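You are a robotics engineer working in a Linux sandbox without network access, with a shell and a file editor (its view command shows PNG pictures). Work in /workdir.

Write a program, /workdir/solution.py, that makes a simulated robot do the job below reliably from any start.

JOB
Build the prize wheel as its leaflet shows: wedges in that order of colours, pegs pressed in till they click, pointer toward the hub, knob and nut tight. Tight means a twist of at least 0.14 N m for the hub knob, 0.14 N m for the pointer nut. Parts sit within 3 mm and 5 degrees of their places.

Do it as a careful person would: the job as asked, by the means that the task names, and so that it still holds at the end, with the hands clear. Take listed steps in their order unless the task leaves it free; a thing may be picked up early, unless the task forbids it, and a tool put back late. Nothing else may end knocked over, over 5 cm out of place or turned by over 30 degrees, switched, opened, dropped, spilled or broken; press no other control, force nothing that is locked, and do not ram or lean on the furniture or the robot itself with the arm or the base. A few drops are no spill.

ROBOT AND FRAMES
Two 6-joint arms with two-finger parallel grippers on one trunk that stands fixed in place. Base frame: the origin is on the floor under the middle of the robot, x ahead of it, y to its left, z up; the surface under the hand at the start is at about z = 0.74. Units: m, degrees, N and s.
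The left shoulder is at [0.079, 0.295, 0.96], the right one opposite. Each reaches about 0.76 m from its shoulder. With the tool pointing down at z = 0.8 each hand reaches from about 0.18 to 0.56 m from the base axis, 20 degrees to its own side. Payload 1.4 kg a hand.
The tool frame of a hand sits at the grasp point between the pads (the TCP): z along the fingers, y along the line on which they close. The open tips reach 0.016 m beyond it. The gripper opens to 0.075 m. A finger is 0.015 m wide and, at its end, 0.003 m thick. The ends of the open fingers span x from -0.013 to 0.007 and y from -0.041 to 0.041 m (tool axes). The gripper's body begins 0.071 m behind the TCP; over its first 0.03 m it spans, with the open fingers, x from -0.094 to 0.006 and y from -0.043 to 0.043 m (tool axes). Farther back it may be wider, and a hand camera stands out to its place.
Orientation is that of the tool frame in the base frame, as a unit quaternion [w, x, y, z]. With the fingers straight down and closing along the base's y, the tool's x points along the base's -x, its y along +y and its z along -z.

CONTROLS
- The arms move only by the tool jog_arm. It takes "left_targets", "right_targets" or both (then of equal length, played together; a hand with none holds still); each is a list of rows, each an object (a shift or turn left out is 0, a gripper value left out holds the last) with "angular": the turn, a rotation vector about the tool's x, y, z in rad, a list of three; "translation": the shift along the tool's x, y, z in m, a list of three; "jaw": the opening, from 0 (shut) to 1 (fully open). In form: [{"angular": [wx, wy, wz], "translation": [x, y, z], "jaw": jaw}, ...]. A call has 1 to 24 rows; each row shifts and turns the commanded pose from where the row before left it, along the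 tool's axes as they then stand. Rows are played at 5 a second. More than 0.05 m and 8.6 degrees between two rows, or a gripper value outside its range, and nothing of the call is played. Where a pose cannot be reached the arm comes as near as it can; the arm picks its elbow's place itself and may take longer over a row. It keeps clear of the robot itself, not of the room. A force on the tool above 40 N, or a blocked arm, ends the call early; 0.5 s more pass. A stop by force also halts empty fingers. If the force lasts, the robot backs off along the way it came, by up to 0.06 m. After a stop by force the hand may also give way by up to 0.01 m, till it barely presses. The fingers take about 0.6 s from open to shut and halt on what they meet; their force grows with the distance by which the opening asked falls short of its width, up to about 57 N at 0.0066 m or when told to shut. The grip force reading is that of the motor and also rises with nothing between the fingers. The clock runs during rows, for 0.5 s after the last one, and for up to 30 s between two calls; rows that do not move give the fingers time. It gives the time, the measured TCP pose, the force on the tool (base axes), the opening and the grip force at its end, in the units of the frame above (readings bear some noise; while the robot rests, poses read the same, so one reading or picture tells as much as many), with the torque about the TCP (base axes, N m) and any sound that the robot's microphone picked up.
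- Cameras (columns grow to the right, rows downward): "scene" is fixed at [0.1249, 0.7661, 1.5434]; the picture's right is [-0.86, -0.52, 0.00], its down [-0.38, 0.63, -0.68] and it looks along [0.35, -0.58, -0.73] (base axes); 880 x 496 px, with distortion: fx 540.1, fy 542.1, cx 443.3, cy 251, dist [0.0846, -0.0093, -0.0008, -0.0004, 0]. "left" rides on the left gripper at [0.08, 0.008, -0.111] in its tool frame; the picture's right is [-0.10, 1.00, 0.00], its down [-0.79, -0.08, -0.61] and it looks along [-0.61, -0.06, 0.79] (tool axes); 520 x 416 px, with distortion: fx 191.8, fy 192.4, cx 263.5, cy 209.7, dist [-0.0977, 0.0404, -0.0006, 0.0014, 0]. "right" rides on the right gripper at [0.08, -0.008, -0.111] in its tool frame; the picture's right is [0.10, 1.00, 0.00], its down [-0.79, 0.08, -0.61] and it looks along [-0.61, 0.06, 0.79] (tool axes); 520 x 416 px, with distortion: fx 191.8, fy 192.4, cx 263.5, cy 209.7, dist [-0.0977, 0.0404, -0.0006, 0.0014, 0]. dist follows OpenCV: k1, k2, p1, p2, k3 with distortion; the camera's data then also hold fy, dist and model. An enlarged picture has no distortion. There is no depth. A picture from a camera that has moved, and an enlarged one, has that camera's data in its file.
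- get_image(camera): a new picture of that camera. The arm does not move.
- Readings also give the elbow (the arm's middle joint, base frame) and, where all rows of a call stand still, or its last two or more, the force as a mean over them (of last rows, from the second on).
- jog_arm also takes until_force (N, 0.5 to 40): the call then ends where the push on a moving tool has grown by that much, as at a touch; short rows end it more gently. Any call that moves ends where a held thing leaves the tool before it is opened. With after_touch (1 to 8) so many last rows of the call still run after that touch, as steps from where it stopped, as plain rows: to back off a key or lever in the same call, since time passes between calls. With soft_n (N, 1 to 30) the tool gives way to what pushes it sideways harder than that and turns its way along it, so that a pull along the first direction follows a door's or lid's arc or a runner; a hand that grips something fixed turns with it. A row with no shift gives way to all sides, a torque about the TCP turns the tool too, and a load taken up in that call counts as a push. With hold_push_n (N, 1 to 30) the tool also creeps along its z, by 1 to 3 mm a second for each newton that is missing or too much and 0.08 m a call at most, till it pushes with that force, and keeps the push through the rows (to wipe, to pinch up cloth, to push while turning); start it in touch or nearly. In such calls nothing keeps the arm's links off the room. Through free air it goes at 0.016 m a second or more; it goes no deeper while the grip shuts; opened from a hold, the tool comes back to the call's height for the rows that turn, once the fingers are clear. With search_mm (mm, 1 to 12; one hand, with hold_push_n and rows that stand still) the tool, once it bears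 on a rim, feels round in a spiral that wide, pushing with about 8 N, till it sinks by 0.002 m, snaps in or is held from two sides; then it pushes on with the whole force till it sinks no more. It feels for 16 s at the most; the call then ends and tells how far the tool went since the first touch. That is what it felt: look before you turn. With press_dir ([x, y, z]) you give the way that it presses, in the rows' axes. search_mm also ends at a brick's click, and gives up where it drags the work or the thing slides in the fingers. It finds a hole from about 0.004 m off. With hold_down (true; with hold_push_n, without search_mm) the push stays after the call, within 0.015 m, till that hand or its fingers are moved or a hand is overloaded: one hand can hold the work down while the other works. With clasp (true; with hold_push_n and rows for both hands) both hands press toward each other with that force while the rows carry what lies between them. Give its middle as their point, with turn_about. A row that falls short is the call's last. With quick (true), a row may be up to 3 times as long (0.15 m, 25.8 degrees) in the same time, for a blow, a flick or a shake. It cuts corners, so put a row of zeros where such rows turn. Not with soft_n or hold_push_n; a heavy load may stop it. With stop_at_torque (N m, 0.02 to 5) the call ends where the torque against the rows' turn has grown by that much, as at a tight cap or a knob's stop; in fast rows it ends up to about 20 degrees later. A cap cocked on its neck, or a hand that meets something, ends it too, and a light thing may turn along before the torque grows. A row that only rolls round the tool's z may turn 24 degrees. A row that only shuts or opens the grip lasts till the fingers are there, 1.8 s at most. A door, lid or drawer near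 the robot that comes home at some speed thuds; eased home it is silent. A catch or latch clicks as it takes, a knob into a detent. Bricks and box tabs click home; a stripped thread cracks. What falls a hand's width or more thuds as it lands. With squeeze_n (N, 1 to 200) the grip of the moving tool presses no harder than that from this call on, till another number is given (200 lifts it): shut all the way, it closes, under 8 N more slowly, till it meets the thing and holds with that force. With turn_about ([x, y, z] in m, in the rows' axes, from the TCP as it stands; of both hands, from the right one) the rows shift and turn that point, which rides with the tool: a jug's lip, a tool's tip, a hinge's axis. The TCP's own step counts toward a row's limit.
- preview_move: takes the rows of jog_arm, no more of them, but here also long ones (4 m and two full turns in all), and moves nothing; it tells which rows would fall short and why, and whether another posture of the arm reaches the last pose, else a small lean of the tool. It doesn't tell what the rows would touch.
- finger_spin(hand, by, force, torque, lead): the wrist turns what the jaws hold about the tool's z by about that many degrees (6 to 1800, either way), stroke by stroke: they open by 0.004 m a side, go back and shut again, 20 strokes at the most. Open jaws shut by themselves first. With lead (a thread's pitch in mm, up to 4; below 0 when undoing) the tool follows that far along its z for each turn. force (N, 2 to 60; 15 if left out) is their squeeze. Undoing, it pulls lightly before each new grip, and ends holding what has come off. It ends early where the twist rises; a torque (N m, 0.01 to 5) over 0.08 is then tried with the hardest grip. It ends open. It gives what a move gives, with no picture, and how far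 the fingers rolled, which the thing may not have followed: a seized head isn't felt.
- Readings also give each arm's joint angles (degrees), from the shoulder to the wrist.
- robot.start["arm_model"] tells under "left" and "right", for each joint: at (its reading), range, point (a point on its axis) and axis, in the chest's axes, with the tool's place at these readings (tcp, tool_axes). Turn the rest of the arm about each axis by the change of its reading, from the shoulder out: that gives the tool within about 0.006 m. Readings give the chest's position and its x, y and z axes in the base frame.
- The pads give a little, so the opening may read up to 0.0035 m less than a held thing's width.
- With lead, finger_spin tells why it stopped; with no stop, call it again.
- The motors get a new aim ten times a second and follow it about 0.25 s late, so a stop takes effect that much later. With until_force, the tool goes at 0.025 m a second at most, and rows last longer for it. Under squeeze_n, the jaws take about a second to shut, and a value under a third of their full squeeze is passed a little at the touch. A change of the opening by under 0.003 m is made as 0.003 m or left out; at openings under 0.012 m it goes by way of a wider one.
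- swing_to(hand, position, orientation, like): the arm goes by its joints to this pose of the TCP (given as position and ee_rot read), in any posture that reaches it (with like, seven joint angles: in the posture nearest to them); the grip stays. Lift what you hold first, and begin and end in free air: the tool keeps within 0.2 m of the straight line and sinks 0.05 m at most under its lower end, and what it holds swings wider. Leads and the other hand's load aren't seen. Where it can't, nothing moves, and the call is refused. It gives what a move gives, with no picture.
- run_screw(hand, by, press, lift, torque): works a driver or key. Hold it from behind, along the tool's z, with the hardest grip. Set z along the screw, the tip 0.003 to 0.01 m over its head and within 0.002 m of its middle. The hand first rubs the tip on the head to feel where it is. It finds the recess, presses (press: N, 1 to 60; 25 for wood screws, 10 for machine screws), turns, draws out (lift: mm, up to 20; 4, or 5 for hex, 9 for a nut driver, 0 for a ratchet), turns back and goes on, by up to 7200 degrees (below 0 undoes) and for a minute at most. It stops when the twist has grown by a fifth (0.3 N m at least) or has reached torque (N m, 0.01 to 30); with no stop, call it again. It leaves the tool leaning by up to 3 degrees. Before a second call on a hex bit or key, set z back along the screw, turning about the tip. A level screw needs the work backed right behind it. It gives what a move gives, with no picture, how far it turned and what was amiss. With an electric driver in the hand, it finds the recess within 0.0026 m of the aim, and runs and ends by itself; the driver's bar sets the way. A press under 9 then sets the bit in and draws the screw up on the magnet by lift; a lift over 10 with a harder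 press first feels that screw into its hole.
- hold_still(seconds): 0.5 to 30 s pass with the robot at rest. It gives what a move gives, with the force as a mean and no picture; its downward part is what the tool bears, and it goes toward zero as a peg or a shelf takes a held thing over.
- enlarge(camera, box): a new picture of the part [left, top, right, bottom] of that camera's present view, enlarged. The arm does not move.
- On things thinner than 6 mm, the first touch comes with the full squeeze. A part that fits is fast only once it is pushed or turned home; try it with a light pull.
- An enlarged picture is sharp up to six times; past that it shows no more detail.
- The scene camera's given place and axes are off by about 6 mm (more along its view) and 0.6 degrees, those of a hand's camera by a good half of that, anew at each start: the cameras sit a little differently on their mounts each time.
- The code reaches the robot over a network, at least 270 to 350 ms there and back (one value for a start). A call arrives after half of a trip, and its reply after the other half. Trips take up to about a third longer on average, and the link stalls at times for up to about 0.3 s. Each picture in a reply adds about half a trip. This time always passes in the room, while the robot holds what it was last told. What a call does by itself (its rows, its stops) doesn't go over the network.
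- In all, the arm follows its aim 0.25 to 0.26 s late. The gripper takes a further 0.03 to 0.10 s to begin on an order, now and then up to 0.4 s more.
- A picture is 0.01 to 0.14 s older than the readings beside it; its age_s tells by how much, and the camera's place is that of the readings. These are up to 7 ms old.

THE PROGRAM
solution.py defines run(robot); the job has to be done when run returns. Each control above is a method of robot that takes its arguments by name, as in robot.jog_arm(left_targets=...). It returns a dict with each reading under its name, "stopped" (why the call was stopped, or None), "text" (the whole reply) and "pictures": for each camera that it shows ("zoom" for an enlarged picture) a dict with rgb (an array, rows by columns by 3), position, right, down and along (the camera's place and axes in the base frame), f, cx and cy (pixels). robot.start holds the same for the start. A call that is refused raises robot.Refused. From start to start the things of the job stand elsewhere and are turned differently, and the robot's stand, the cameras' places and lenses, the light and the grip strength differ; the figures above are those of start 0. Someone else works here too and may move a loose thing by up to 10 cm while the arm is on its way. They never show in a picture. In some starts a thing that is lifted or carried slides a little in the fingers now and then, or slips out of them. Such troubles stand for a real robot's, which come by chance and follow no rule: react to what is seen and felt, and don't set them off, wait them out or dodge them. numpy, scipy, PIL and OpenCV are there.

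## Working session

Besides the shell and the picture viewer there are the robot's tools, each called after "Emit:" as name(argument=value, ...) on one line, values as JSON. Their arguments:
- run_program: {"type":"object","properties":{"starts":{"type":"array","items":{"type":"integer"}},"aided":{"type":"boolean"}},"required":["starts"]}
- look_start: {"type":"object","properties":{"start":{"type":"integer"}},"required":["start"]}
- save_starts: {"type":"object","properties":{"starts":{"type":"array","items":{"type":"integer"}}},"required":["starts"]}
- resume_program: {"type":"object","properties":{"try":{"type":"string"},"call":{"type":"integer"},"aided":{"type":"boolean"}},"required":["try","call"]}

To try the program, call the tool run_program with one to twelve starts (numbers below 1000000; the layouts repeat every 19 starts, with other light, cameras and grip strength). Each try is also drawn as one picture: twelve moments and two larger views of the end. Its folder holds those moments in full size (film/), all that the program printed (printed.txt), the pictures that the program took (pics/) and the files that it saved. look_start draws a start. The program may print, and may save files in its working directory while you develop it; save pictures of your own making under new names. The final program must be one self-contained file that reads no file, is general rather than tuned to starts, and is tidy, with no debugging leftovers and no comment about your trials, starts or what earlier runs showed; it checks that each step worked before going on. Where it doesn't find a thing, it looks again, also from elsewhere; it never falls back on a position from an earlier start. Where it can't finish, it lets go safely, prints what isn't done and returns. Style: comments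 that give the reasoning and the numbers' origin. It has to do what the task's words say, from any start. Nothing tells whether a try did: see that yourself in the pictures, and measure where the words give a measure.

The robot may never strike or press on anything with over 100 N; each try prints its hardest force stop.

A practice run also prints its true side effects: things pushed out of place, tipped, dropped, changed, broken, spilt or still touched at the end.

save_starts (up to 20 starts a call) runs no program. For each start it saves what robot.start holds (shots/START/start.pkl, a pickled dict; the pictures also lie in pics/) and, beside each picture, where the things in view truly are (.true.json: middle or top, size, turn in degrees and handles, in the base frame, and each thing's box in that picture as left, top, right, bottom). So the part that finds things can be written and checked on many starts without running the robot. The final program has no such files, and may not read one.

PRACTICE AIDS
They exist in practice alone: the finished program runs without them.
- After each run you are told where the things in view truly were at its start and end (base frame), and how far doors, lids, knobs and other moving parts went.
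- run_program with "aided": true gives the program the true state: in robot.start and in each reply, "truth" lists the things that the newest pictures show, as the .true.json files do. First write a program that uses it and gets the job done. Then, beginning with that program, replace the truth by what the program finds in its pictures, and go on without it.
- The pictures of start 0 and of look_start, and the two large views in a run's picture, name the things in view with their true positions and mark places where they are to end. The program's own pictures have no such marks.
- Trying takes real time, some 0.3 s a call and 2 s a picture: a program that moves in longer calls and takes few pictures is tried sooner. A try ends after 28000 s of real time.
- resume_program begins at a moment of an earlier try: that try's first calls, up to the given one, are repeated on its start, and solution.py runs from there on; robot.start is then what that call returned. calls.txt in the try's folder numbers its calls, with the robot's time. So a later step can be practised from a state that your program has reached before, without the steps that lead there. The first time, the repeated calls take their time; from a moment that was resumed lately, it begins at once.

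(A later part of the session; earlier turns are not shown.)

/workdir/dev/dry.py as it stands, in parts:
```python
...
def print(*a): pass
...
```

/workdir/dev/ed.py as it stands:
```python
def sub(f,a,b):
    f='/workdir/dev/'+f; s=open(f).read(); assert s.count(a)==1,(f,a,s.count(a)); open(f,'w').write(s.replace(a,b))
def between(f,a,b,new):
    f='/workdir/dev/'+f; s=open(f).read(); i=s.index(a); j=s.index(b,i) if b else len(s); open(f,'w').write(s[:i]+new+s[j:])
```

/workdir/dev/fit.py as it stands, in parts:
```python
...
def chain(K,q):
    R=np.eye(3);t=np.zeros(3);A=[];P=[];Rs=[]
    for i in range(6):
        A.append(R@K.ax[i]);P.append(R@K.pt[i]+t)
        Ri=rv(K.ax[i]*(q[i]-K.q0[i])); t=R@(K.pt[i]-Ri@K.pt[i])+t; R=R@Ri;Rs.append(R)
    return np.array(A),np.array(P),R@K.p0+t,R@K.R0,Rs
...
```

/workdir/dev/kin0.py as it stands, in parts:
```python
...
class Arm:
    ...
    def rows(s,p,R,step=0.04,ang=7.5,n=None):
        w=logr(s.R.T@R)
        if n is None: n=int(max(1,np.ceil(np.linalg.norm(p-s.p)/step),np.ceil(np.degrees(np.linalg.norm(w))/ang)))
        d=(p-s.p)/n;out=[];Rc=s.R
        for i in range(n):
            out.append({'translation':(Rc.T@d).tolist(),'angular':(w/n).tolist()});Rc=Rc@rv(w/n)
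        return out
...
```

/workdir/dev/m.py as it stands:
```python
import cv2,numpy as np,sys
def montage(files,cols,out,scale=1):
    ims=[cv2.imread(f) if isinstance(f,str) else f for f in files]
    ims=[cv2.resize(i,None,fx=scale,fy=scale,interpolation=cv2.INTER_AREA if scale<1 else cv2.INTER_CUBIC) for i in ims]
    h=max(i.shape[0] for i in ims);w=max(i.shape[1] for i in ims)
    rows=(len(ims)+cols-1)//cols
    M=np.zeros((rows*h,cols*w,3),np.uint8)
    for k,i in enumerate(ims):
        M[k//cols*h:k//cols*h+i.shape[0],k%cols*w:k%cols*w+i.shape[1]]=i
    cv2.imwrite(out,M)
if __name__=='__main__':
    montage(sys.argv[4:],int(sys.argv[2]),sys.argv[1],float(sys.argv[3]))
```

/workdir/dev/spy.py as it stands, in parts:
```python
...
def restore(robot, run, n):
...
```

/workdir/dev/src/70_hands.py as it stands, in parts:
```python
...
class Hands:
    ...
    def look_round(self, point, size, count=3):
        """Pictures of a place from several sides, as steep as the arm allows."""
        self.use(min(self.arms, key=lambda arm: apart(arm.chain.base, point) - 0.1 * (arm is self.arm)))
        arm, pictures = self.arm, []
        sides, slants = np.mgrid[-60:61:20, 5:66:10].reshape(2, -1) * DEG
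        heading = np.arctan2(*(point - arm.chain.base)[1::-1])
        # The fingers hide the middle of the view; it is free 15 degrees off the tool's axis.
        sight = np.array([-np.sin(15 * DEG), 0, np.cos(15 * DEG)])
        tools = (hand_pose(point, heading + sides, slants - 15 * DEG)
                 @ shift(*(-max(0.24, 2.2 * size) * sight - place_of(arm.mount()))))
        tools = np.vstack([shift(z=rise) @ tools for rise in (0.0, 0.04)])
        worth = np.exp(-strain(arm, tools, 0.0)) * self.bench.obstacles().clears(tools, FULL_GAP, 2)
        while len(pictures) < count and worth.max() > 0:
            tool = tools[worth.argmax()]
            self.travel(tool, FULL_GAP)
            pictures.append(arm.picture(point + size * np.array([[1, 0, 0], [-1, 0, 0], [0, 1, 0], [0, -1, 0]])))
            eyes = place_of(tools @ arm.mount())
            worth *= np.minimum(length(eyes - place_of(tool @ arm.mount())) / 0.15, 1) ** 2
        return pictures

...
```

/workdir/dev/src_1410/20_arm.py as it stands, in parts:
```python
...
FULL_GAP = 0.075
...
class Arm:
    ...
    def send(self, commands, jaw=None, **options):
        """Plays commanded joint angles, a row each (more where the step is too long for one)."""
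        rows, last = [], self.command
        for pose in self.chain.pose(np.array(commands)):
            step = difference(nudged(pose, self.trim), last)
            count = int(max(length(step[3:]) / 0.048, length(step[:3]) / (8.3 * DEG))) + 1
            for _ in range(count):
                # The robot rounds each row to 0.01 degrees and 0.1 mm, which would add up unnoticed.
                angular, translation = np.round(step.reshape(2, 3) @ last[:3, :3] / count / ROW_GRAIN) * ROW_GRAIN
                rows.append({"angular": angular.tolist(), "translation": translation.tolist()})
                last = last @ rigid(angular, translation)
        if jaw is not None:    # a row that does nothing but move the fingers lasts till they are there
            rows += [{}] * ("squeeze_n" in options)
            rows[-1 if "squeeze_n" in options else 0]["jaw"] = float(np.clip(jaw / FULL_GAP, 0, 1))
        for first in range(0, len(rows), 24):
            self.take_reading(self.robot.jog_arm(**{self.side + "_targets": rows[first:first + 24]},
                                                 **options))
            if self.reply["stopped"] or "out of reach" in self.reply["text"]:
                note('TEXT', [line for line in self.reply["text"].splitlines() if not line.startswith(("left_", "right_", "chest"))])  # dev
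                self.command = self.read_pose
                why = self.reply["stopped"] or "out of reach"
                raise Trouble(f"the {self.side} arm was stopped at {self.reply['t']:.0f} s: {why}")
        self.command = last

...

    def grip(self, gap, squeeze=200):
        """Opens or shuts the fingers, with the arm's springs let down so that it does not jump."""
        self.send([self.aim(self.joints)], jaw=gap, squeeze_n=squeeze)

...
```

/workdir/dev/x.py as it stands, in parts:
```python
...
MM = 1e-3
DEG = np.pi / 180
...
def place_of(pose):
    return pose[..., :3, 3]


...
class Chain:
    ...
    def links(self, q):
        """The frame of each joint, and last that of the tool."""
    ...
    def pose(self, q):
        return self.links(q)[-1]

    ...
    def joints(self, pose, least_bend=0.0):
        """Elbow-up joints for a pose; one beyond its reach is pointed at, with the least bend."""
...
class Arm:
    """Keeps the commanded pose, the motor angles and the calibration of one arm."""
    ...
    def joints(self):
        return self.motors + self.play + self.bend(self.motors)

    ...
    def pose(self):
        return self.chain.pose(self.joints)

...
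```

```bash
cd /workdir/dev; grep -n "\.grip(\|close_on(\|jaw=\|\.send(" src/*.py | cut -c1-170; cat src/75_fitting.py
```

```text
src/20_arm.py:93:    def send(self, commands, jaw=None, **options):
src/20_arm.py:124:    def sweep(self, waypoints, jaw=None):
src/20_arm.py:131:        self.send(commands[1:], jaw)
src/20_arm.py:153:        self.send([self.aim(q, way) for q in path], **options)
src/20_arm.py:160:        self.send([self.aim(q + self.give(push), w) for q, w in zip(path, way)])
src/20_arm.py:167:            self.send(self.aim(q, np.eye(6)[0] * np.sign(np.round(q[0] - self.joints[0], 4))) + SHAKE)
src/20_arm.py:178:        self.send([self.aim(self.joints)], jaw=gap, squeeze_n=squeeze)
src/70_hands.py:119:        arm.glide(over, 12 * MM, jaw=gap)
src/70_hands.py:128:    def close_on(self, part, width, squeeze=SQUEEZE):
src/70_hands.py:129:        self.arm.grip(0.0, squeeze)
src/70_hands.py:146:        self.close_on(part, grip.width)
src/70_hands.py:215:        arm.grip(self.opening(arm.pose, load.width + 2 * MM, load.part))
src/70_hands.py:232:        arm.send([arm.aim(arm.joints)] * 3)    # time for the fingers to shut, if they are empty
src/70_hands.py:238:            arm.grip(arm.gap + 8 * MM)
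src/70_hands.py:251:        self.close_on(handle, width)
src/70_hands.py:259:        arm.grip(gap)
src/70_hands.py:282:            arm.send([arm.aim(start + depth * MM * per_metre) for depth in depths])
src/70_hands.py:293:        arm.send([arm.aim(q - rise * MM * per_metre) for rise in (0, 4, 7, 9, 11, 13, 13)])
src/75_fitting.py:60:        arm.grip(0.0, 1.5 * CLUTCH / self.load.width)
src/75_fitting.py:64:            arm.grip(0.0, SQUEEZE)
src/75_fitting.py:142:        self.close_on(peg, width, 200)
src/75_fitting.py:161:        arm.grip(gap)
src/75_fitting.py:171:        arm.grip(0.0)
src/75_fitting.py:176:            arm.send([arm.aim(q + arm.give(10), np.eye(6)[5])])
src/75_fitting.py:182:        arm.send([arm.aim(arm.joints)])
src/75_fitting.py:203:            self.close_on(part, width, CLUTCH / width)
src/75_fitting.py:222:        arm.grip(gap)
# ---------------------------------------------------------------------------------------------
# Fitting the parts
# ---------------------------------------------------------------------------------------------

# Twists as the wrist reads them, which is up to 0.1 N m too much for its own friction.
CLUTCH = 0.23    # squeeze times width while running down: the fingers slip before the stand turns
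SEATED = 0.17    # a free thread reads 0.14 at the most
TIGHT = 0.30     # well over the 0.14 that is asked for
RUN_DOWN = 40    # strokes that leave less than half a turn of the 7 mm of thread


class Fitter(Hands):

    def sight_wheel(self):
        self.sight(self.bench.wheel(), place_of(self.bench.stand.pose) + 0.045 * UP, np.array([0.08, 0.08, 0.03]), 4)

    def sight_seat(self, part, entry):
        """A last look, from the hand that will do the work, at what the part goes onto."""
        bench = self.bench
        if part.shape in (WEDGE, PEG, COLLAR, KNOB):
            self.sight_wheel()
        elif part.shape is DISC:
            self.sight(bench.fixed(), place_of(bench.stand.pose) + 0.045 * UP, np.array([0.08, 0.08, 0.03]), 1)
        else:
            self.sight(bench.fixed(), entry, 0.035, 1)

    def lay_wedge(self, goal, entry):
        """The ribs leave no play at the seat, but they flare: down farther out, then in toward the hub."""
        arm, outside, to_tool = self.arm, goal @ shift(3 * MM), inverse(self.load.pose)
        arm.glide(shift(z=entry + 4 * MM) @ outside @ to_tool)
        arm.settle(shift(z=entry + 4 * MM) @ outside @ to_tool, 1 * MM)
        if self.lower(outside) > 2.5 * MM:
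            return False
        arm.glide(shift(z=-1 * MM) @ goal @ shift(-5 * MM) @ to_tool, 2 * MM)
        note('wedge in', difference(self.arm.pose @ self.load.pose, goal) * 1000)  # dev
        return True

    def slip_on(self, goal, entry):
        if not self.probe(goal, entry, 4 * MM):
            return False
        return self.lower(goal) < 2.5 * MM

    def plant_peg(self, goal, entry):
        """A loose wedge may have slid outward: the peg goes into its hole there, and takes it home."""
        wedge = min((part for part in self.bench.wheel() if part.shape is WEDGE),
                    key=lambda part: apart(place_of(part.pose), place_of(goal)))
        outward, spread = wedge.pose[:3, 0], spread_of(0.3, 1.5, 0.4, 0.3)
        spread[3:, 3:] += np.outer(outward, outward) * (2 * MM) ** 2
        hole = place_of(self.spot(wedge, spread)[0])
        if not self.probe(shift(*(hole - place_of(goal))[:2]) @ goal, entry, 4 * MM):
            return False
        # Its thin tip is in; let go before the shank has followed, it may topple.
        return self.lower(shift(*((PEG_PROUD - 0.5 * MM) * UP - 1.5 * MM * outward)) @ goal) < 4.5 * MM

    def start_thread(self, goal, entry):
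        """Knob and nut sink only 2 mm before they meet the thread; after one stroke it holds them."""
        arm = self.arm
        if not self.probe(goal, entry, 1 * MM):
            return False
        arm.grip(0.0, 1.5 * CLUTCH / self.load.width)
        arm.follow(shift(z=self.height_over(goal)) @ goal @ STROKE @ inverse(self.load.pose), 2)
        note('first stroke', (place_of(arm.pose @ self.load.pose) - place_of(goal)) / MM, arm.moment[2] * 1000)  # dev
        if self.comes_up():
            arm.grip(0.0, SQUEEZE)
            return False
        return True

    def hold_over(self, pose):
        """Brings the held part to where the camera sees both it and what it goes onto, which is under this pose."""
        arm, tool = self.arm, pose @ inverse(self.load.pose)
        if self.load.part.shape is not POINTER:
            return self.travel(tool)
        # The pointer would hide its stud. It comes in from the side, so the joints' play stays as it is in the picture.
        side = min((1, -1), key=lambda side: strain(arm, tool @ shift(y=side * 35 * MM), 0.0))
        self.travel(tool @ shift(y=side * 35 * MM))
        arm.glide(tool @ shift(y=side * 24 * MM), 4 * MM)

    def fit(self, part, goal):
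        """Brings the held part to its seat."""
        bench, entry = self.bench, self.bench.seats(part)[1]
        anchor = bench.disc if part.shape in (WEDGE, PEG) else bench.stand
        seat = inverse(anchor.pose) @ goal
        ways = {WEDGE: self.lay_wedge, PEG: self.plant_peg, KNOB: self.start_thread, NUT: self.start_thread}
        # A picture tells least about distance, so the last attempts aim a little nearer and farther.
        felt = 0.0
        for farther in (0.0, 0.0, -1.8 * MM, 1.8 * MM):
            self.hold_over(shift(z=entry + 0.025) @ anchor.pose @ seat)
            self.check_load()
            self.sight_seat(part, place_of(anchor.pose @ seat) + entry * UP)
            goal = anchor.pose @ seat
            away = unit(at_height(place_of(goal) - place_of(self.arm.pose @ self.arm.mount()), 0.0))
            if ways.get(part.shape, self.slip_on)(shift(*((felt + farther) * away)) @ goal, entry):
                break
            # On top of a shaft a part seems to sink by 1.3 mm. If less, the shaft is nearer along the line of sight.
            sunk = entry - self.height_over(goal)
            if part.shape not in ways and sunk < 4 * MM:
                felt = np.clip(sunk - 1.3 * MM, -2.5 * MM, 2.5 * MM)
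            self.arm.glide(shift(z=entry + 0.025 - self.height_over(goal)) @ self.arm.pose)
        else:
            raise Trouble(f"the {part.name} does not go in")
        part.fitted = True
        self.let_go(shift(z=self.height_over(goal) * (part.shape in (PEG, KNOB, NUT))) @ goal)
        self.confirm(part)

    def confirm(self, part):
        """One look at a part that was just left on the stand; a doubt calls for a look from all sides."""
        # A peg may lean until it is pressed; the pointer droops by 10 degrees until the nut is tight.
        loose = not part.done or part.shape is POINTER
        pose, merit = self.spot(part, spread_of(5 if loose else 2, 4, 1.5, 3))
        if merit < 0.42 or part.done and is_off(part, pose):
            self.unsure = True
        elif loose:
            part.pose = pose

    def hover_over(self, part, grips, costs):
        """Brings the best hand for it over a part on the stand. Returns the grip, its width and the gap."""
        side, grip = cheapest(costs)
        note('HOVER', part.name, SIDES[side], costs.min())  # dev
        if np.isinf(costs.min()):
            raise Trouble(f"no hand can get at the {part.name}")
        self.use(self.arms[side])
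        hold, width, pose = grips.tools[grip], grips.widths[grip], flattened(part.pose, part.pose[2, 3])
        gap = self.opening(pose @ hold, width, part)
        self.travel(shift(z=HOVER) @ pose @ hold, gap)
        return hold, width, gap

    def press(self, peg):
        """Takes a peg that stands in its hole by the head, and pushes it down until it clicks."""
        bench, disc = self.bench, self.bench.disc
        seat = inverse(disc.pose) @ bench.seat_under(peg)
        costs = grip_costs(self.arms, bench.obstacles([peg]), PEG_HEAD, (disc.pose @ seat)[None])[:, 0]
        hold, width, gap = self.hover_over(peg, PEG_HEAD, costs)
        arm = self.arm
        self.sight_wheel()
        pose, merit = self.spot(peg, spread_of(4, 1, 1.5, 2))
        if merit < 0.42:
            raise Trouble(f"the {peg.name} is not in its hole")
        # A peg that leans has its head off the hole. The fingers right it along their closing line;
        # of its lean across that line, the hand has to take account.
        seat, head = disc.pose @ seat, shift(z=0.03)
        self.reach_for(peg, shift(*(place_of(pose @ head) - place_of(seat @ head))) @ seat @ hold, gap)
        self.close_on(peg, width, 200)
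        closing = (seat @ hold)[:3, 1]
        lean = np.cross(UP, pose[:3, 2]) @ closing * closing
        home = nudged(seat @ head, np.r_[-0.7 * lean, 0, 0, 0]) @ inverse(head) @ hold
        note('lean', np.cross(UP, pose[:3, 2]) / DEG, lean / DEG, 'foot', (place_of(pose) - place_of(seat)) / MM)  # dev
        arm.heard, arm.tip, peg.pose = "", place_of(inverse(hold) @ head), seat
        proud = is_off(peg, pose)
        if proud and apart(place_of(pose), place_of(seat)) > 1.8 * MM:
            arm.glide(shift(z=PEG_PROUD + 2 * MM) @ home, 2 * MM)
        try:
            for push in (6, 14, 20, 25):    # a straight peg clicks at 15 to 19 N
                arm.glide(home, 3 * MM, push)
                note('push', push, difference(arm.pose, home)[3:] / MM, arm.force[2])  # dev
                if "snap" in arm.heard:
                    break
        finally:    # one that was down already has clicked before
            peg.fast = "snap" in arm.heard or not proud
            peg.pose, arm.tip = seat if peg.fast else pose, np.zeros(3)
        arm.glide(home, 3 * MM)
        arm.grip(gap)
        arm.glide(shift(z=HOVER) @ arm.pose)
        if not peg.fast:
            raise Trouble(f"the {peg.name} did not click")
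        self.sight_wheel()
        self.confirm(peg)

    def tighten(self, part):
        """Twists a seated knob or nut with the hardest grip; whether it reached the end of its thread."""
        arm, axis = self.arm, upright(place_of(part.pose))
        arm.grip(0.0)
        start, twists = arm.pose, []
        # The wrist gives 0.17 N m a degree. The push keeps the stand from turning along.
        for angle in np.arange(0, 45) * DEG:
            q = arm.chain.joints(axis @ turn(2, -angle) @ inverse(axis) @ start)
            arm.send([arm.aim(q + arm.give(10), np.eye(6)[5])])
            twists.append(arm.moment[2])
            twist = np.median(twists[-5:])    # single readings are off by up to 0.2 N m
            if len(twists) > 6 and not SEATED - 0.03 < twist < TIGHT:
                break
        note('tighten', np.array(twists) * 100)  # dev
        arm.send([arm.aim(arm.joints)])
        return twist >= TIGHT

    def screw(self, part):
        """Runs a knob or nut that has caught its thread some way down; at its seat, tightens it."""
        bench = self.bench
        part.pose = shift(z=3 * MM) @ bench.seats(part)[0][0]    # halfway down the thread
        costs = stroke_costs(self.arms, bench.obstacles([part]), part.rest.firm, part.pose[None])[:, 0]
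        hold, width, gap = self.hover_over(part, part.rest.firm, costs)
        arm = self.arm
        self.sight_seat(part, place_of(part.pose))
        tools = shift(z=3 * MM) @ bench.seats(part)[0][0] @ STROKE @ hold
        self.reach_for(part, tools[0], gap)
        # The stand creeps under the strokes, so they are made in spells with a new look before each.
        may_be_down = part.strokes > 0
        for _ in range(RUN_DOWN // 2):
            if may_be_down:
                part.fast = self.tighten(part)
                self.return_stroke(tools, gap)
                if part.fast:
                    break
            self.close_on(part, width, CLUTCH / width)
            part.strokes += 1
            arm.follow(tools)
            # The slim nut slips in the fingers at a twist that hardly shows; near the end, each stroke is checked.
            may_be_down = arm.moment[2] > SEATED or part.strokes >= RUN_DOWN
            note('stroke', part.strokes, (place_of(arm.pose) - place_of(tools[-1])) / MM, 'gap', arm.gap / MM, 'Mz %.0f' % (arm.moment[2] * 1000), level=1 + (not may_be_down))  # dev
            self.return_stroke(tools, gap)
        arm.glide(shift(z=HOVER) @ arm.pose)
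        if part.fast:
            for clamped in [part] + [bench.parts["pointer"]] * (part.shape is NUT):
                clamped.pose = bench.seats(clamped)[0][0]
            self.sight_seat(part, place_of(part.pose))
            self.confirm(part)
        elif part.strokes > RUN_DOWN + 10:
            raise Trouble(f"the {part.name} does not tighten")

    def return_stroke(self, tools, gap):
        """With open fingers, from wherever on the stroke the hand is, back to its beginning."""
        arm = self.arm
        arm.grip(gap)
        arm.follow(tools[max(np.argmin([length(difference(tool, arm.pose)[:3]) for tool in tools]), 1)::-1])
        if length(place_of(arm.pose) - place_of(tools[0])) > 3.5 * MM:
            arm.settle(tools[0], 1.5 * MM)

    def turn_wheel(self, angle):
        """Turns the wheel by its hub or, once the collar is on that, by a peg."""
        bench, disc = self.bench, self.bench.disc
        wheel, options = bench.wheel(), []
        by_hub = not bench.parts["collar"].fitted
        grips = disc.rest.firm if by_hub else PEG_HEAD
        # A long turn is made in shares; the more of them, the dearer.
        for shares in range(1, int(abs(angle) / (45 * DEG)) + 2):
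            path = turn(2, np.linspace(0, angle / shares, int(abs(angle) / shares / (15 * DEG)) + 2))
            for handle in [disc] if by_hub else [part for part in wheel if part.shape is PEG]:
                way = disc.pose @ path @ inverse(disc.pose) @ handle.pose
                costs = np.maximum(grip_costs(self.arms, bench.obstacles(wheel), grips, way).max(1),
                                   grip_costs(self.arms, bench.obstacles([handle]), grips, way[:1])[:, 0])
                options.append((costs.min() + shares, costs, shares, path, handle))
        _, costs, shares, path, handle = min(options, key=lambda option: option[0])
        note('TURN', angle / DEG, shares)  # dev
        hold, width, _ = self.hover_over(handle, grips, costs)
        self.sight_wheel()
        self.slide(wheel, handle, inverse(disc.pose) @ handle.pose @ hold, width, (disc.pose @ path)[1:])
        self.sight_wheel()
        if shares > 1:
            self.turn_wheel(angle * (1 - 1 / shares))
```

```bash
cd /workdir/dev; cat > e.py <<'E'
exec(open('ed.py').read())
sub('src/20_arm.py','''    def send(self, commands, jaw=None, **options):
        """Plays commanded joint angles, a row each (more where the step is too long for one)."""
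''','''    def send(self, commands, jaw=None, then=(), **options):
        """Plays commanded joint angles, a row each (more where the step is too long for one).

        The fingers go to the gap jaw on the way, and then to the other gaps one after another.
        """
''')
between('src/20_arm.py','''        if jaw is not None:    # a row''','''        for first in range(0, len(rows), 24):''','''        if jaw is not None:
            rows[0]["jaw"] = min(float(jaw) / FULL_GAP, 1.0)
        # A row that does nothing but move the fingers lasts till they are there.
        rows += [{"jaw": min(float(gap) / FULL_GAP, 1.0)} for gap in then]
''')
sub('src/20_arm.py','''    def grip(self, gap, squeeze=200):''','''    def grip(self, gap, squeeze=200, by_way_of=()):''')
sub('src/20_arm.py','''jaw=gap, squeeze_n=squeeze)''','''then=[*by_way_of, gap], squeeze_n=squeeze)''')
sub('src/70_hands.py','''        self.arm.grip(0.0, squeeze)
''','''        # Shut at one go, the fingers may flick a part that can roll away. They take steps of 3 mm, down to 12 mm.
        steps = np.arange(self.arm.gap, max(width - 2 * MM, 12 * MM), -3.2 * MM)[1:]
        self.arm.grip(0.0, squeeze, () if part.rest.upright else steps)
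''')
E
python3 e.py; sed -n 93,120p src/20_arm.py; grep -n "rest = \|rest, " src/*.py | cut -c1-150; cat src/78_review.py
```

```text
    def send(self, commands, jaw=None, then=(), **options):
        """Plays commanded joint angles, a row each (more where the step is too long for one).

        The fingers go to the gap jaw on the way, and then to the other gaps one after another.
        """
        rows, last = [], self.command
        for pose in self.chain.pose(np.array(commands)):
            step = difference(nudged(pose, self.trim), last)
            count = int(max(length(step[3:]) / 0.048, length(step[:3]) / (8.3 * DEG))) + 1
            for _ in range(count):
                # The robot rounds each row to 0.01 degrees and 0.1 mm, which would add up unnoticed.
                angular, translation = np.round(step.reshape(2, 3) @ last[:3, :3] / count / ROW_GRAIN) * ROW_GRAIN
                rows.append({"angular": angular.tolist(), "translation": translation.tolist()})
                last = last @ rigid(angular, translation)
        if jaw is not None:
            rows[0]["jaw"] = min(float(jaw) / FULL_GAP, 1.0)
        # A row that does nothing but move the fingers lasts till they are there.
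        rows += [{"jaw": min(float(gap) / FULL_GAP, 1.0)} for gap in then]
        for first in range(0, len(rows), 24):
            self.take_reading(self.robot.jog_arm(**{self.side + "_targets": rows[first:first + 24]},
                                                 **options))
            if self.reply["stopped"] or "out of reach" in self.reply["text"]:
                note('TEXT', [line for line in self.reply["text"].splitlines() if not line.startswith(("left_", "right_", "chest"))])  # dev
                self.command = self.read_pose
                why = self.reply["stopped"] or "out of reach"
                raise Trouble(f"the {self.side} arm was stopped at {self.reply['t']:.0f} s: {why}")
        self.command = last

src/30_calib.py:19:        mutual, nearest = likeness.argmax(0)[best] == rows, 1 - likeness[rows, best]
src/44_kinds.py:55:        self.rest = rests[0]
src/50_find.py:110:def likely_poses(share, inland, part, rest, floor, count):
src/50_find.py:221:            for pose in likely_poses(share, self.inland, part, rest, self.floor, count + 4):
src/60_plan.py:108:    rest, (poses, prices) = part.rest, spots
src/70_hands.py:227:        part.rest = min(part.rests, key=lambda rest: abs(rest.pose[2, 2] - goal[2, 2]))
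src/78_review.py:84:        part.pose, part.rest = pose, part.rests[0]
src/80_job.py:49:                    part.pose, part.rest = pose, rest
src/80_job.py:156:                part.fitted, part.rest = False, part.rests[1]
# ---------------------------------------------------------------------------------------------
# Looking the assembly over
# ---------------------------------------------------------------------------------------------

# A part under one that sits right sits right too, and is mostly hidden.
COVERS = {BEARING: DISC, DISC: WEDGE, COLLAR: KNOB, POST: POINTER, POINTER: NUT}
ON_ROD = (POST, POINTER, NUT)


def is_off(part, pose):
    """Whether a part that is seen at this pose is out of its seat. The pictures err by up to 2 mm;
    a peg that has not clicked stands 8 mm proud, and a wedge on a rib 5 mm."""
    if part.shape is WEDGE:    # its peg will draw it in
        moves = carry(pose, WEDGE.corners) - carry(part.pose, WEDGE.corners)
        return moves[:, 2].max() > 2.8 * MM or length(moves).max() > 5 * MM
    return length(place_of(pose) - place_of(part.pose)) > (4 if part.shape is PEG else 2.5) * MM


def relocate(bench, views, parts, guesses, doubt):
    """Finds the stand or the wheel again, within doubt millimetres of where it was. A guess is a
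    turn and its uncertainty, in degrees."""
    shape, start, finds = joined(parts), flattened(parts[0].pose, bench.height_of(parts[0])), []
    screens = [(part.shape, part.pose) for part in bench.assembly() if part not in parts]
    for angle, yaw in guesses:
        spread = spread_of(0.2, yaw, doubt, 0.5)
        pose, _, quality = fit_to_views(views, shape, start @ turn(2, angle * DEG), spread, screens)
        finds.append((quality - 0.003 * yaw, quality, pose))    # a wide search meets more edges by chance
        if quality > 0.55:
            break
    _, quality, pose = max(finds, key=lambda find: find[0])
    note('relocate', parts[0].name, quality, difference(pose, parts[0].pose)[:3] / DEG, difference(pose, parts[0].pose)[3:] / MM)  # dev
    if quality < 0.28:
        if len(bench.assembly()) == 1:
            bench.stand.lose()
        raise Trouble(f"the {parts[0].name} is not where it was")
    bench.move_on_axle(parts, pose)


def match_colours(bench, views):
    """The wheel's edges look alike at six turns; the colours tell which one it stands at."""
    wheel, poses = bench.wheel(), bench.disc.pose @ turn(2, np.arange(6) * 60 * DEG)
    wedges = [(part, inverse(bench.disc.pose) @ part.pose) for part in wheel if part.shape is WEDGE]
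    fits = [sum(colour_fit(views, WEDGE, pose @ seat, part.colour) for part, seat in wedges) for pose in poses]
    bench.move_together(wheel, poses[np.argmax(fits)])


def refit(bench, views, part, pose, spread):
    """Where a part on the stand is seen near this pose, and how sure that is (1: barely enough)."""
    screens = [(other.shape, other.pose) for other in bench.assembly() if other is not part]
    seen, _, quality = fit_to_views(views, part.shape, pose, spread, screens)
    merit = quality * colour_fit(views, part.shape, seen, part.colour)
    note('inspect', part.name, quality, merit, difference(seen, pose)[:3] / DEG, difference(seen, pose)[3:] / MM)  # dev
    return seen, merit / (0.3 if part.shape is PEG else 0.2)    # the white lettering on a wedge reaches 0.16 as a peg


def inspect(bench, views, part):
    """Takes back what the pictures do not bear out of a part that is thought to be in its place."""
    spread = spread_of(3, 4, 2, 3) if part.shape is WEDGE or not part.done else spread_of(1, 4, 1, 4)
    pose, merit = refit(bench, views, part, part.pose, spread)
    pinned = part.shape is WEDGE and any(other.shape is PEG and apart(place_of(other.pose), place_of(part.pose)) < 0.02
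                                         for other in bench.wheel())
    if merit < 1:
        if not part.fast and not pinned and part.strokes < 7:    # a full turn of thread holds
            part.lose()
    elif part.shape in (PEG, KNOB, NUT):
        if not part.fast or pose[2, 3] - part.pose[2, 3] > 4 * MM:
            part.pose, part.fast = pose, False
    elif is_off(part, pose) and not pinned:
        part.pose, part.fitted = pose, False


def look_in_seats(bench, views, part):
    """A missing part may have dropped into its place, or nearly."""
    seats = bench.seats(part)[0][::1 if part.shape is WEDGE else len(SPINS)]
    guesses = [(0, 3), (10, 5), (14, 14)] if part.shape is PEG else [(0, 3), (6, 6)]    # height and doubt of the lean
    finds = [(*refit(bench, views, part, shift(z=height * MM) @ seat, spread_of(lean, 4, 2, 2.5)), seat)
             for seat in seats for height, lean in guesses]
    pose, merit, part.pose = max(finds, key=lambda find: find[1])
    if merit < 1.2:
        part.pose = None
    elif part.shape in (PEG, KNOB, NUT):
        part.pose, part.fitted = pose, True
    elif is_off(part, pose):
        part.pose, part.rest = pose, part.rests[0]
    else:
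        part.fitted = True


def review(bench, views, on_rod):
    """Checks the parts round the axle, or those on the rod, in pictures that were aimed at them."""
    if on_rod:    # the pictures' own error is taken out first
        relocate(bench, views, bench.fixed(), [(0, 0.3), (0, 10)], 1.5)
    else:
        if bench.disc.fitted:
            relocate(bench, views, bench.wheel(), [(0, 12), (30, 12)], 6)
            match_colours(bench, views)
        guesses = [(0, 1)] + [(angle, 12) for angle in (0, 40, -40, 80, -80)]
        relocate(bench, views, bench.fixed(), guesses, 0.7 if bench.disc.fitted else 6)
    shapes = {part.shape for part in bench.assembly()}
    for part in bench.assembly()[1:]:
        if (part.shape in ON_ROD) == on_rod and COVERS.get(part.shape) not in shapes:
            inspect(bench, views, part)
    for part in bench.due():
        if (part.shape in ON_ROD) == on_rod and part.pose is None:
            look_in_seats(bench, views, part)
```

```bash
cd /workdir/dev; cat > e.py <<'E'
exec(open('ed.py').read())
sub('src/70_hands.py','''() if part.rest.upright else steps)''','''() if part.fitted or part.rest.upright else steps)''')
E
python3 e.py; cd ..; python3 dev/final.py dev/x.py; (OMP_NUM_THREADS=1 Q=1 timeout 500 python3 dev/dry.py 0.03 6 0 2 > dev/d1.txt 2>&1 &  OMP_NUM_THREADS=1 Q=1 timeout 500 python3 dev/dry.py 0.03 6 9 3 > dev/d2.txt 2>&1; wait); cat dev/d1.txt dev/d2.txt; grep -E "TROUBLE|TEXT" -B3 runs/056_start108/log.txt | cut -c1-260 | tail -24; grep -E "nut" runs/056_start105/log.txt | head -12 | cut -c1-160
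```

```text
undefined []
unused local colour_fit count
2579 lines; long: []
0 OK t38 [41. 13.] 48 
2 OK t25 [41. -4.] 46 
9 OK t37 [ 45. -12.] 47 
3 OK t33 [41. -6.] 38 
#343 ~   glide [0.0 1.0 1.0 -1.0 0.4 0.4] [0.0 0.1 -0.3 0.1 0.2 0.2]
#343 reach yellow wedge [-1.3 0.3 -0.5]
#344 gap 0.00 of 50.00
#344 TROUBLE the fingers did not close on the yellow wedge
--
#365 ~ travel right ease 2 floor 0.04
#367 ~ settle [-0.2 -0.2 0.3] trim [0.1 -0.4 0.0] [0.4 0.2 0.5]
#368 ~ travel right ease 2 floor 0.04
#370 TEXT ['t: 885.4', "right hand out of reach, approached as far as the arm can: row 2 (row 2: the arm would meet the robot's body; short by 0.005 m and 1.0 degrees)", "right joints allow a turn about the tool's z of: [130.0, -130.0]"]
#370 TROUBLE the right arm was stopped at 885 s: out of reach
#373 TEXT ['t: 889.2', "right hand out of reach, approached as far as the arm can: row 1 (row 1: the arm would meet the robot's body; short by 0.012 m and 1.0 degrees)", "right joints allow a turn about the tool's z of: [130.0, -130.0]"]
#373 TROUBLE the right arm was stopped at 889 s: out of reach
#55 ~ found nut 0.54 [369.1 -54.1 0.7] 0
#55 SITE [415.7 30.6 -0.3] ['bearing', 'orange wedge', 'peg 6', 'collar', 'nut']
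#55 PLAN nut right cost 2.83 final False tilt 0.00 width 21.00 span 21.00
#58 spot nut q 0.03 merit 0.01 [-0.1 0.0 -0.4] [2.9 4.5 0.3]
#58 TROUBLE the nut is not where it was
#171 TROUBLE the nut is nowhere to be seen
#1271 inspect nut 0.15 0.00 [0.0 0.0 0.0] [0.0 0.0 0.0]
#1271 inspect nut 0.13 0.00 [0.0 0.0 0.0] [0.0 0.0 0.0]
#1280 found nut 0.56 [397.0 -113.0 -0.3] 0
#1280 PLAN nut right cost 1.62 final True tilt 0.00 width 21.00 span 21.00
#1285 spot nut q 0.67 merit 0.51 [-0.1 -0.2 0.4] [0.3 0.8 0.4]
#1288 reach nut [0.6 0.6 2.5]
```

```bash
cd /workdir; sed -n '/^#33[0-9] PLAN/,/^#400/p' runs/056_start108/log.txt | grep -v "glide\|~ settle" | cut -c1-170 | head -50
```

```text
#335 PLAN yellow wedge right cost 1.49 final True tilt 8.00 width 50.00 span 50.00
#335 ~ travel left ease 2 floor 0.04
#337 ~ travel right ease 2 floor 0.04
#340 spot yellow wedge q 0.90 merit 0.90 [-0.1 0.0 -0.1] [-0.2 -0.1 -0.3]
#341 T wedge(419,-271,6 y40 t0)
#342 settle [0.9 0.9 -0.0] trim [-0.0 -0.2 0.0] [0.8 0.5 1.3]
#343 reach yellow wedge [-1.3 0.3 -0.5]
#344 gap 0.00 of 50.00
#344 TROUBLE the fingers did not close on the yellow wedge
#347 CHECKPOINT
#347 ~ travel right ease 2 floor 0.04
#350 ~ travel right ease 2 floor 0.04
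#353 ~ travel right ease 2 floor 0.04
#356 gone yellow wedge
#356 CHECKPOINT
#356 ~ travel right ease 2 floor 0.04
#359 ~ travel right ease 2 floor 0.04
#362 ~ travel right ease 2 floor 0.04
#365 ~ travel right ease 2 floor 0.04
#368 ~ travel right ease 2 floor 0.04
#370 TEXT ['t: 885.4', "right hand out of reach, approached as far as the arm can: row 2 (row 2: the arm would meet the robot's body; short by 0.005 m and 1.0 degrees)", 
#370 TROUBLE the right arm was stopped at 885 s: out of reach
#373 TEXT ['t: 889.2', "right hand out of reach, approached as far as the arm can: row 1 (row 1: the arm would meet the robot's body; short by 0.012 m and 1.0 degrees)", 
#373 TROUBLE the right arm was stopped at 889 s: out of reach
#376 CHECKPOINT
#376 ~ travel right ease 2 floor 0.04
#379 ~ travel right ease 2 floor 0.04
#382 ~ travel right ease 2 floor 0.04
#385 ~ travel right ease 2 floor 0.04
#388 ~ travel right ease 2 floor 0.04
#391 ~ travel right ease 2 floor 0.04
#394 found yellow wedge 0.69 [413.4 -274.4 -0.5] 0
#394 CHECKPOINT
#394 turn costs [0.7]
#394 PLAN yellow wedge right cost 3.70 final False tilt 0.00 width 66.60 span 66.60
#394 ~ travel right ease 2 floor 0.04
#397 spot yellow wedge q 0.93 merit 0.91 [0.1 0.0 0.1] [0.3 0.2 -0.3]
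#399 settle [-0.3 0.0 -0.9] trim [0.0 -1.0 -0.1] [5.1 0.6 5.2]
```

```bash
cd /workdir; cat > dev/t.py <<'E'
exec(open('dev/lib.py').read())
def note(*a,**k): pass
class Rb: start=None; Refused=KeyError
J=restore(Rb,'056_start108',376);a=J.arm;print(a.side,[ (q/DEG).round() for q in a.shunned],[(place_of(a.chain.pose(q))*1000).round() for q in a.shunned], a.chain.limits/DEG)
for q in a.shunned: print([(place_of(T)*1000).round() for T in a.chain.links(q)])
print(J.bench.parts['yellow wedge'].lost_at)
E
python3 dev/t.py; grep -l "meet the robot" runs/0[45]*/log.txt
```

```text
right [array([  13.,   21.,  137.,   25.,   -8., -105.]), array([ -1., -29., 148.,  31.,   0.,   1.]), array([ -1., -30., 149.,  31.,  -0.,   1.])] [array([ 314., -263.,   20.]), array([ 271., -302.,  155.]), array([ 270., -300.,  156.])] [[-148.  -88.    2.  -88.  -88. -118.]
 [ 173.  118.  175.   88.   88.  118.]]
[array([  56., -300.,  218.]), array([  75., -295.,  218.]), array([ 161., -275.,  467.]), array([ 308., -243.,  265.]), array([ 306., -244.,  191.]), array([ 306., -244.,  191.]), array([ 314., -263.,   20.])]
[array([  56., -300.,  218.]), array([  76., -300.,  218.]), array([ -58., -299.,  446.]), array([ 186., -301.,  384.]), array([ 224., -301.,  320.]), array([ 224., -301.,  320.]), array([ 271., -302.,  155.])]
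[array([  56., -300.,  218.]), array([  76., -300.,  218.]), array([ -62., -299.,  444.]), array([ 184., -301.,  385.]), array([ 222., -301.,  321.]), array([ 222., -301.,  321.]), array([ 270., -300.,  156.])]
[array([ 0.322, -0.259,  0.   ])]
runs/055_start97/log.txt
runs/056_start108/log.txt
```

```bash
cd /workdir/dev; cat > e.py <<'E'
exec(open('ed.py').read())
sub('src/70_hands.py','''        while len(pictures) < count and worth.max() > 0:
''','''        worth *= arm.chain.joints(tools)[:, 2] < 142 * DEG    # with the elbow at 148, the hand meets the shoulder
        while len(pictures) < count and worth.max() > 0:
''')
E
python3 e.py; cd ..; cat > dev/t.py <<'E'
exec(open('dev/lib.py').read())
def note(*a,**k): pass
class Rb: start=None; Refused=KeyError
J=restore(Rb,'056_start108',376)
J.travel=lambda t,g:out.append((place_of(t)*1000).round().tolist()+[round(J.arm.chain.joints(t)[2]/DEG)]);Arm.picture=lambda s,a:1;J.use=lambda a:setattr(J,'arm',a)
for p in [(.322,-.259),(.28,-.3),(.26,.3),(.3,0),(.38,.33)]:
    out=[];J.look_round(np.r_[p,0],.13);print(p,out)
E
python3 dev/t.py; python3 dev/build.py dev/spy.py dev/full.py
```

```text
(0.322, -0.259) [[324.0, -254.0, 217.0, 99], [275.0, -225.0, 167.0, 131], [280.0, -300.0, 167.0, 133]]
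(0.28, -0.3) [[282.0, -295.0, 217.0, 110], [255.0, -247.0, 207.0, 125], [262.0, -322.0, 174.0, 129]]
(0.26, 0.3) [[271.0, 292.0, 162.0, 122], [258.0, 281.0, 201.0, 125], [258.0, 287.0, 202.0, 121]]
(0.3, 0) [[296.0, -13.0, 162.0, 70], [254.0, 1.0, 156.0, 106], [294.0, 72.0, 145.0, 121]]
(0.38, 0.33) [[391.0, 323.0, 162.0, 90], [347.0, 362.0, 156.0, 117], [368.0, 286.0, 156.0, 113]]
```

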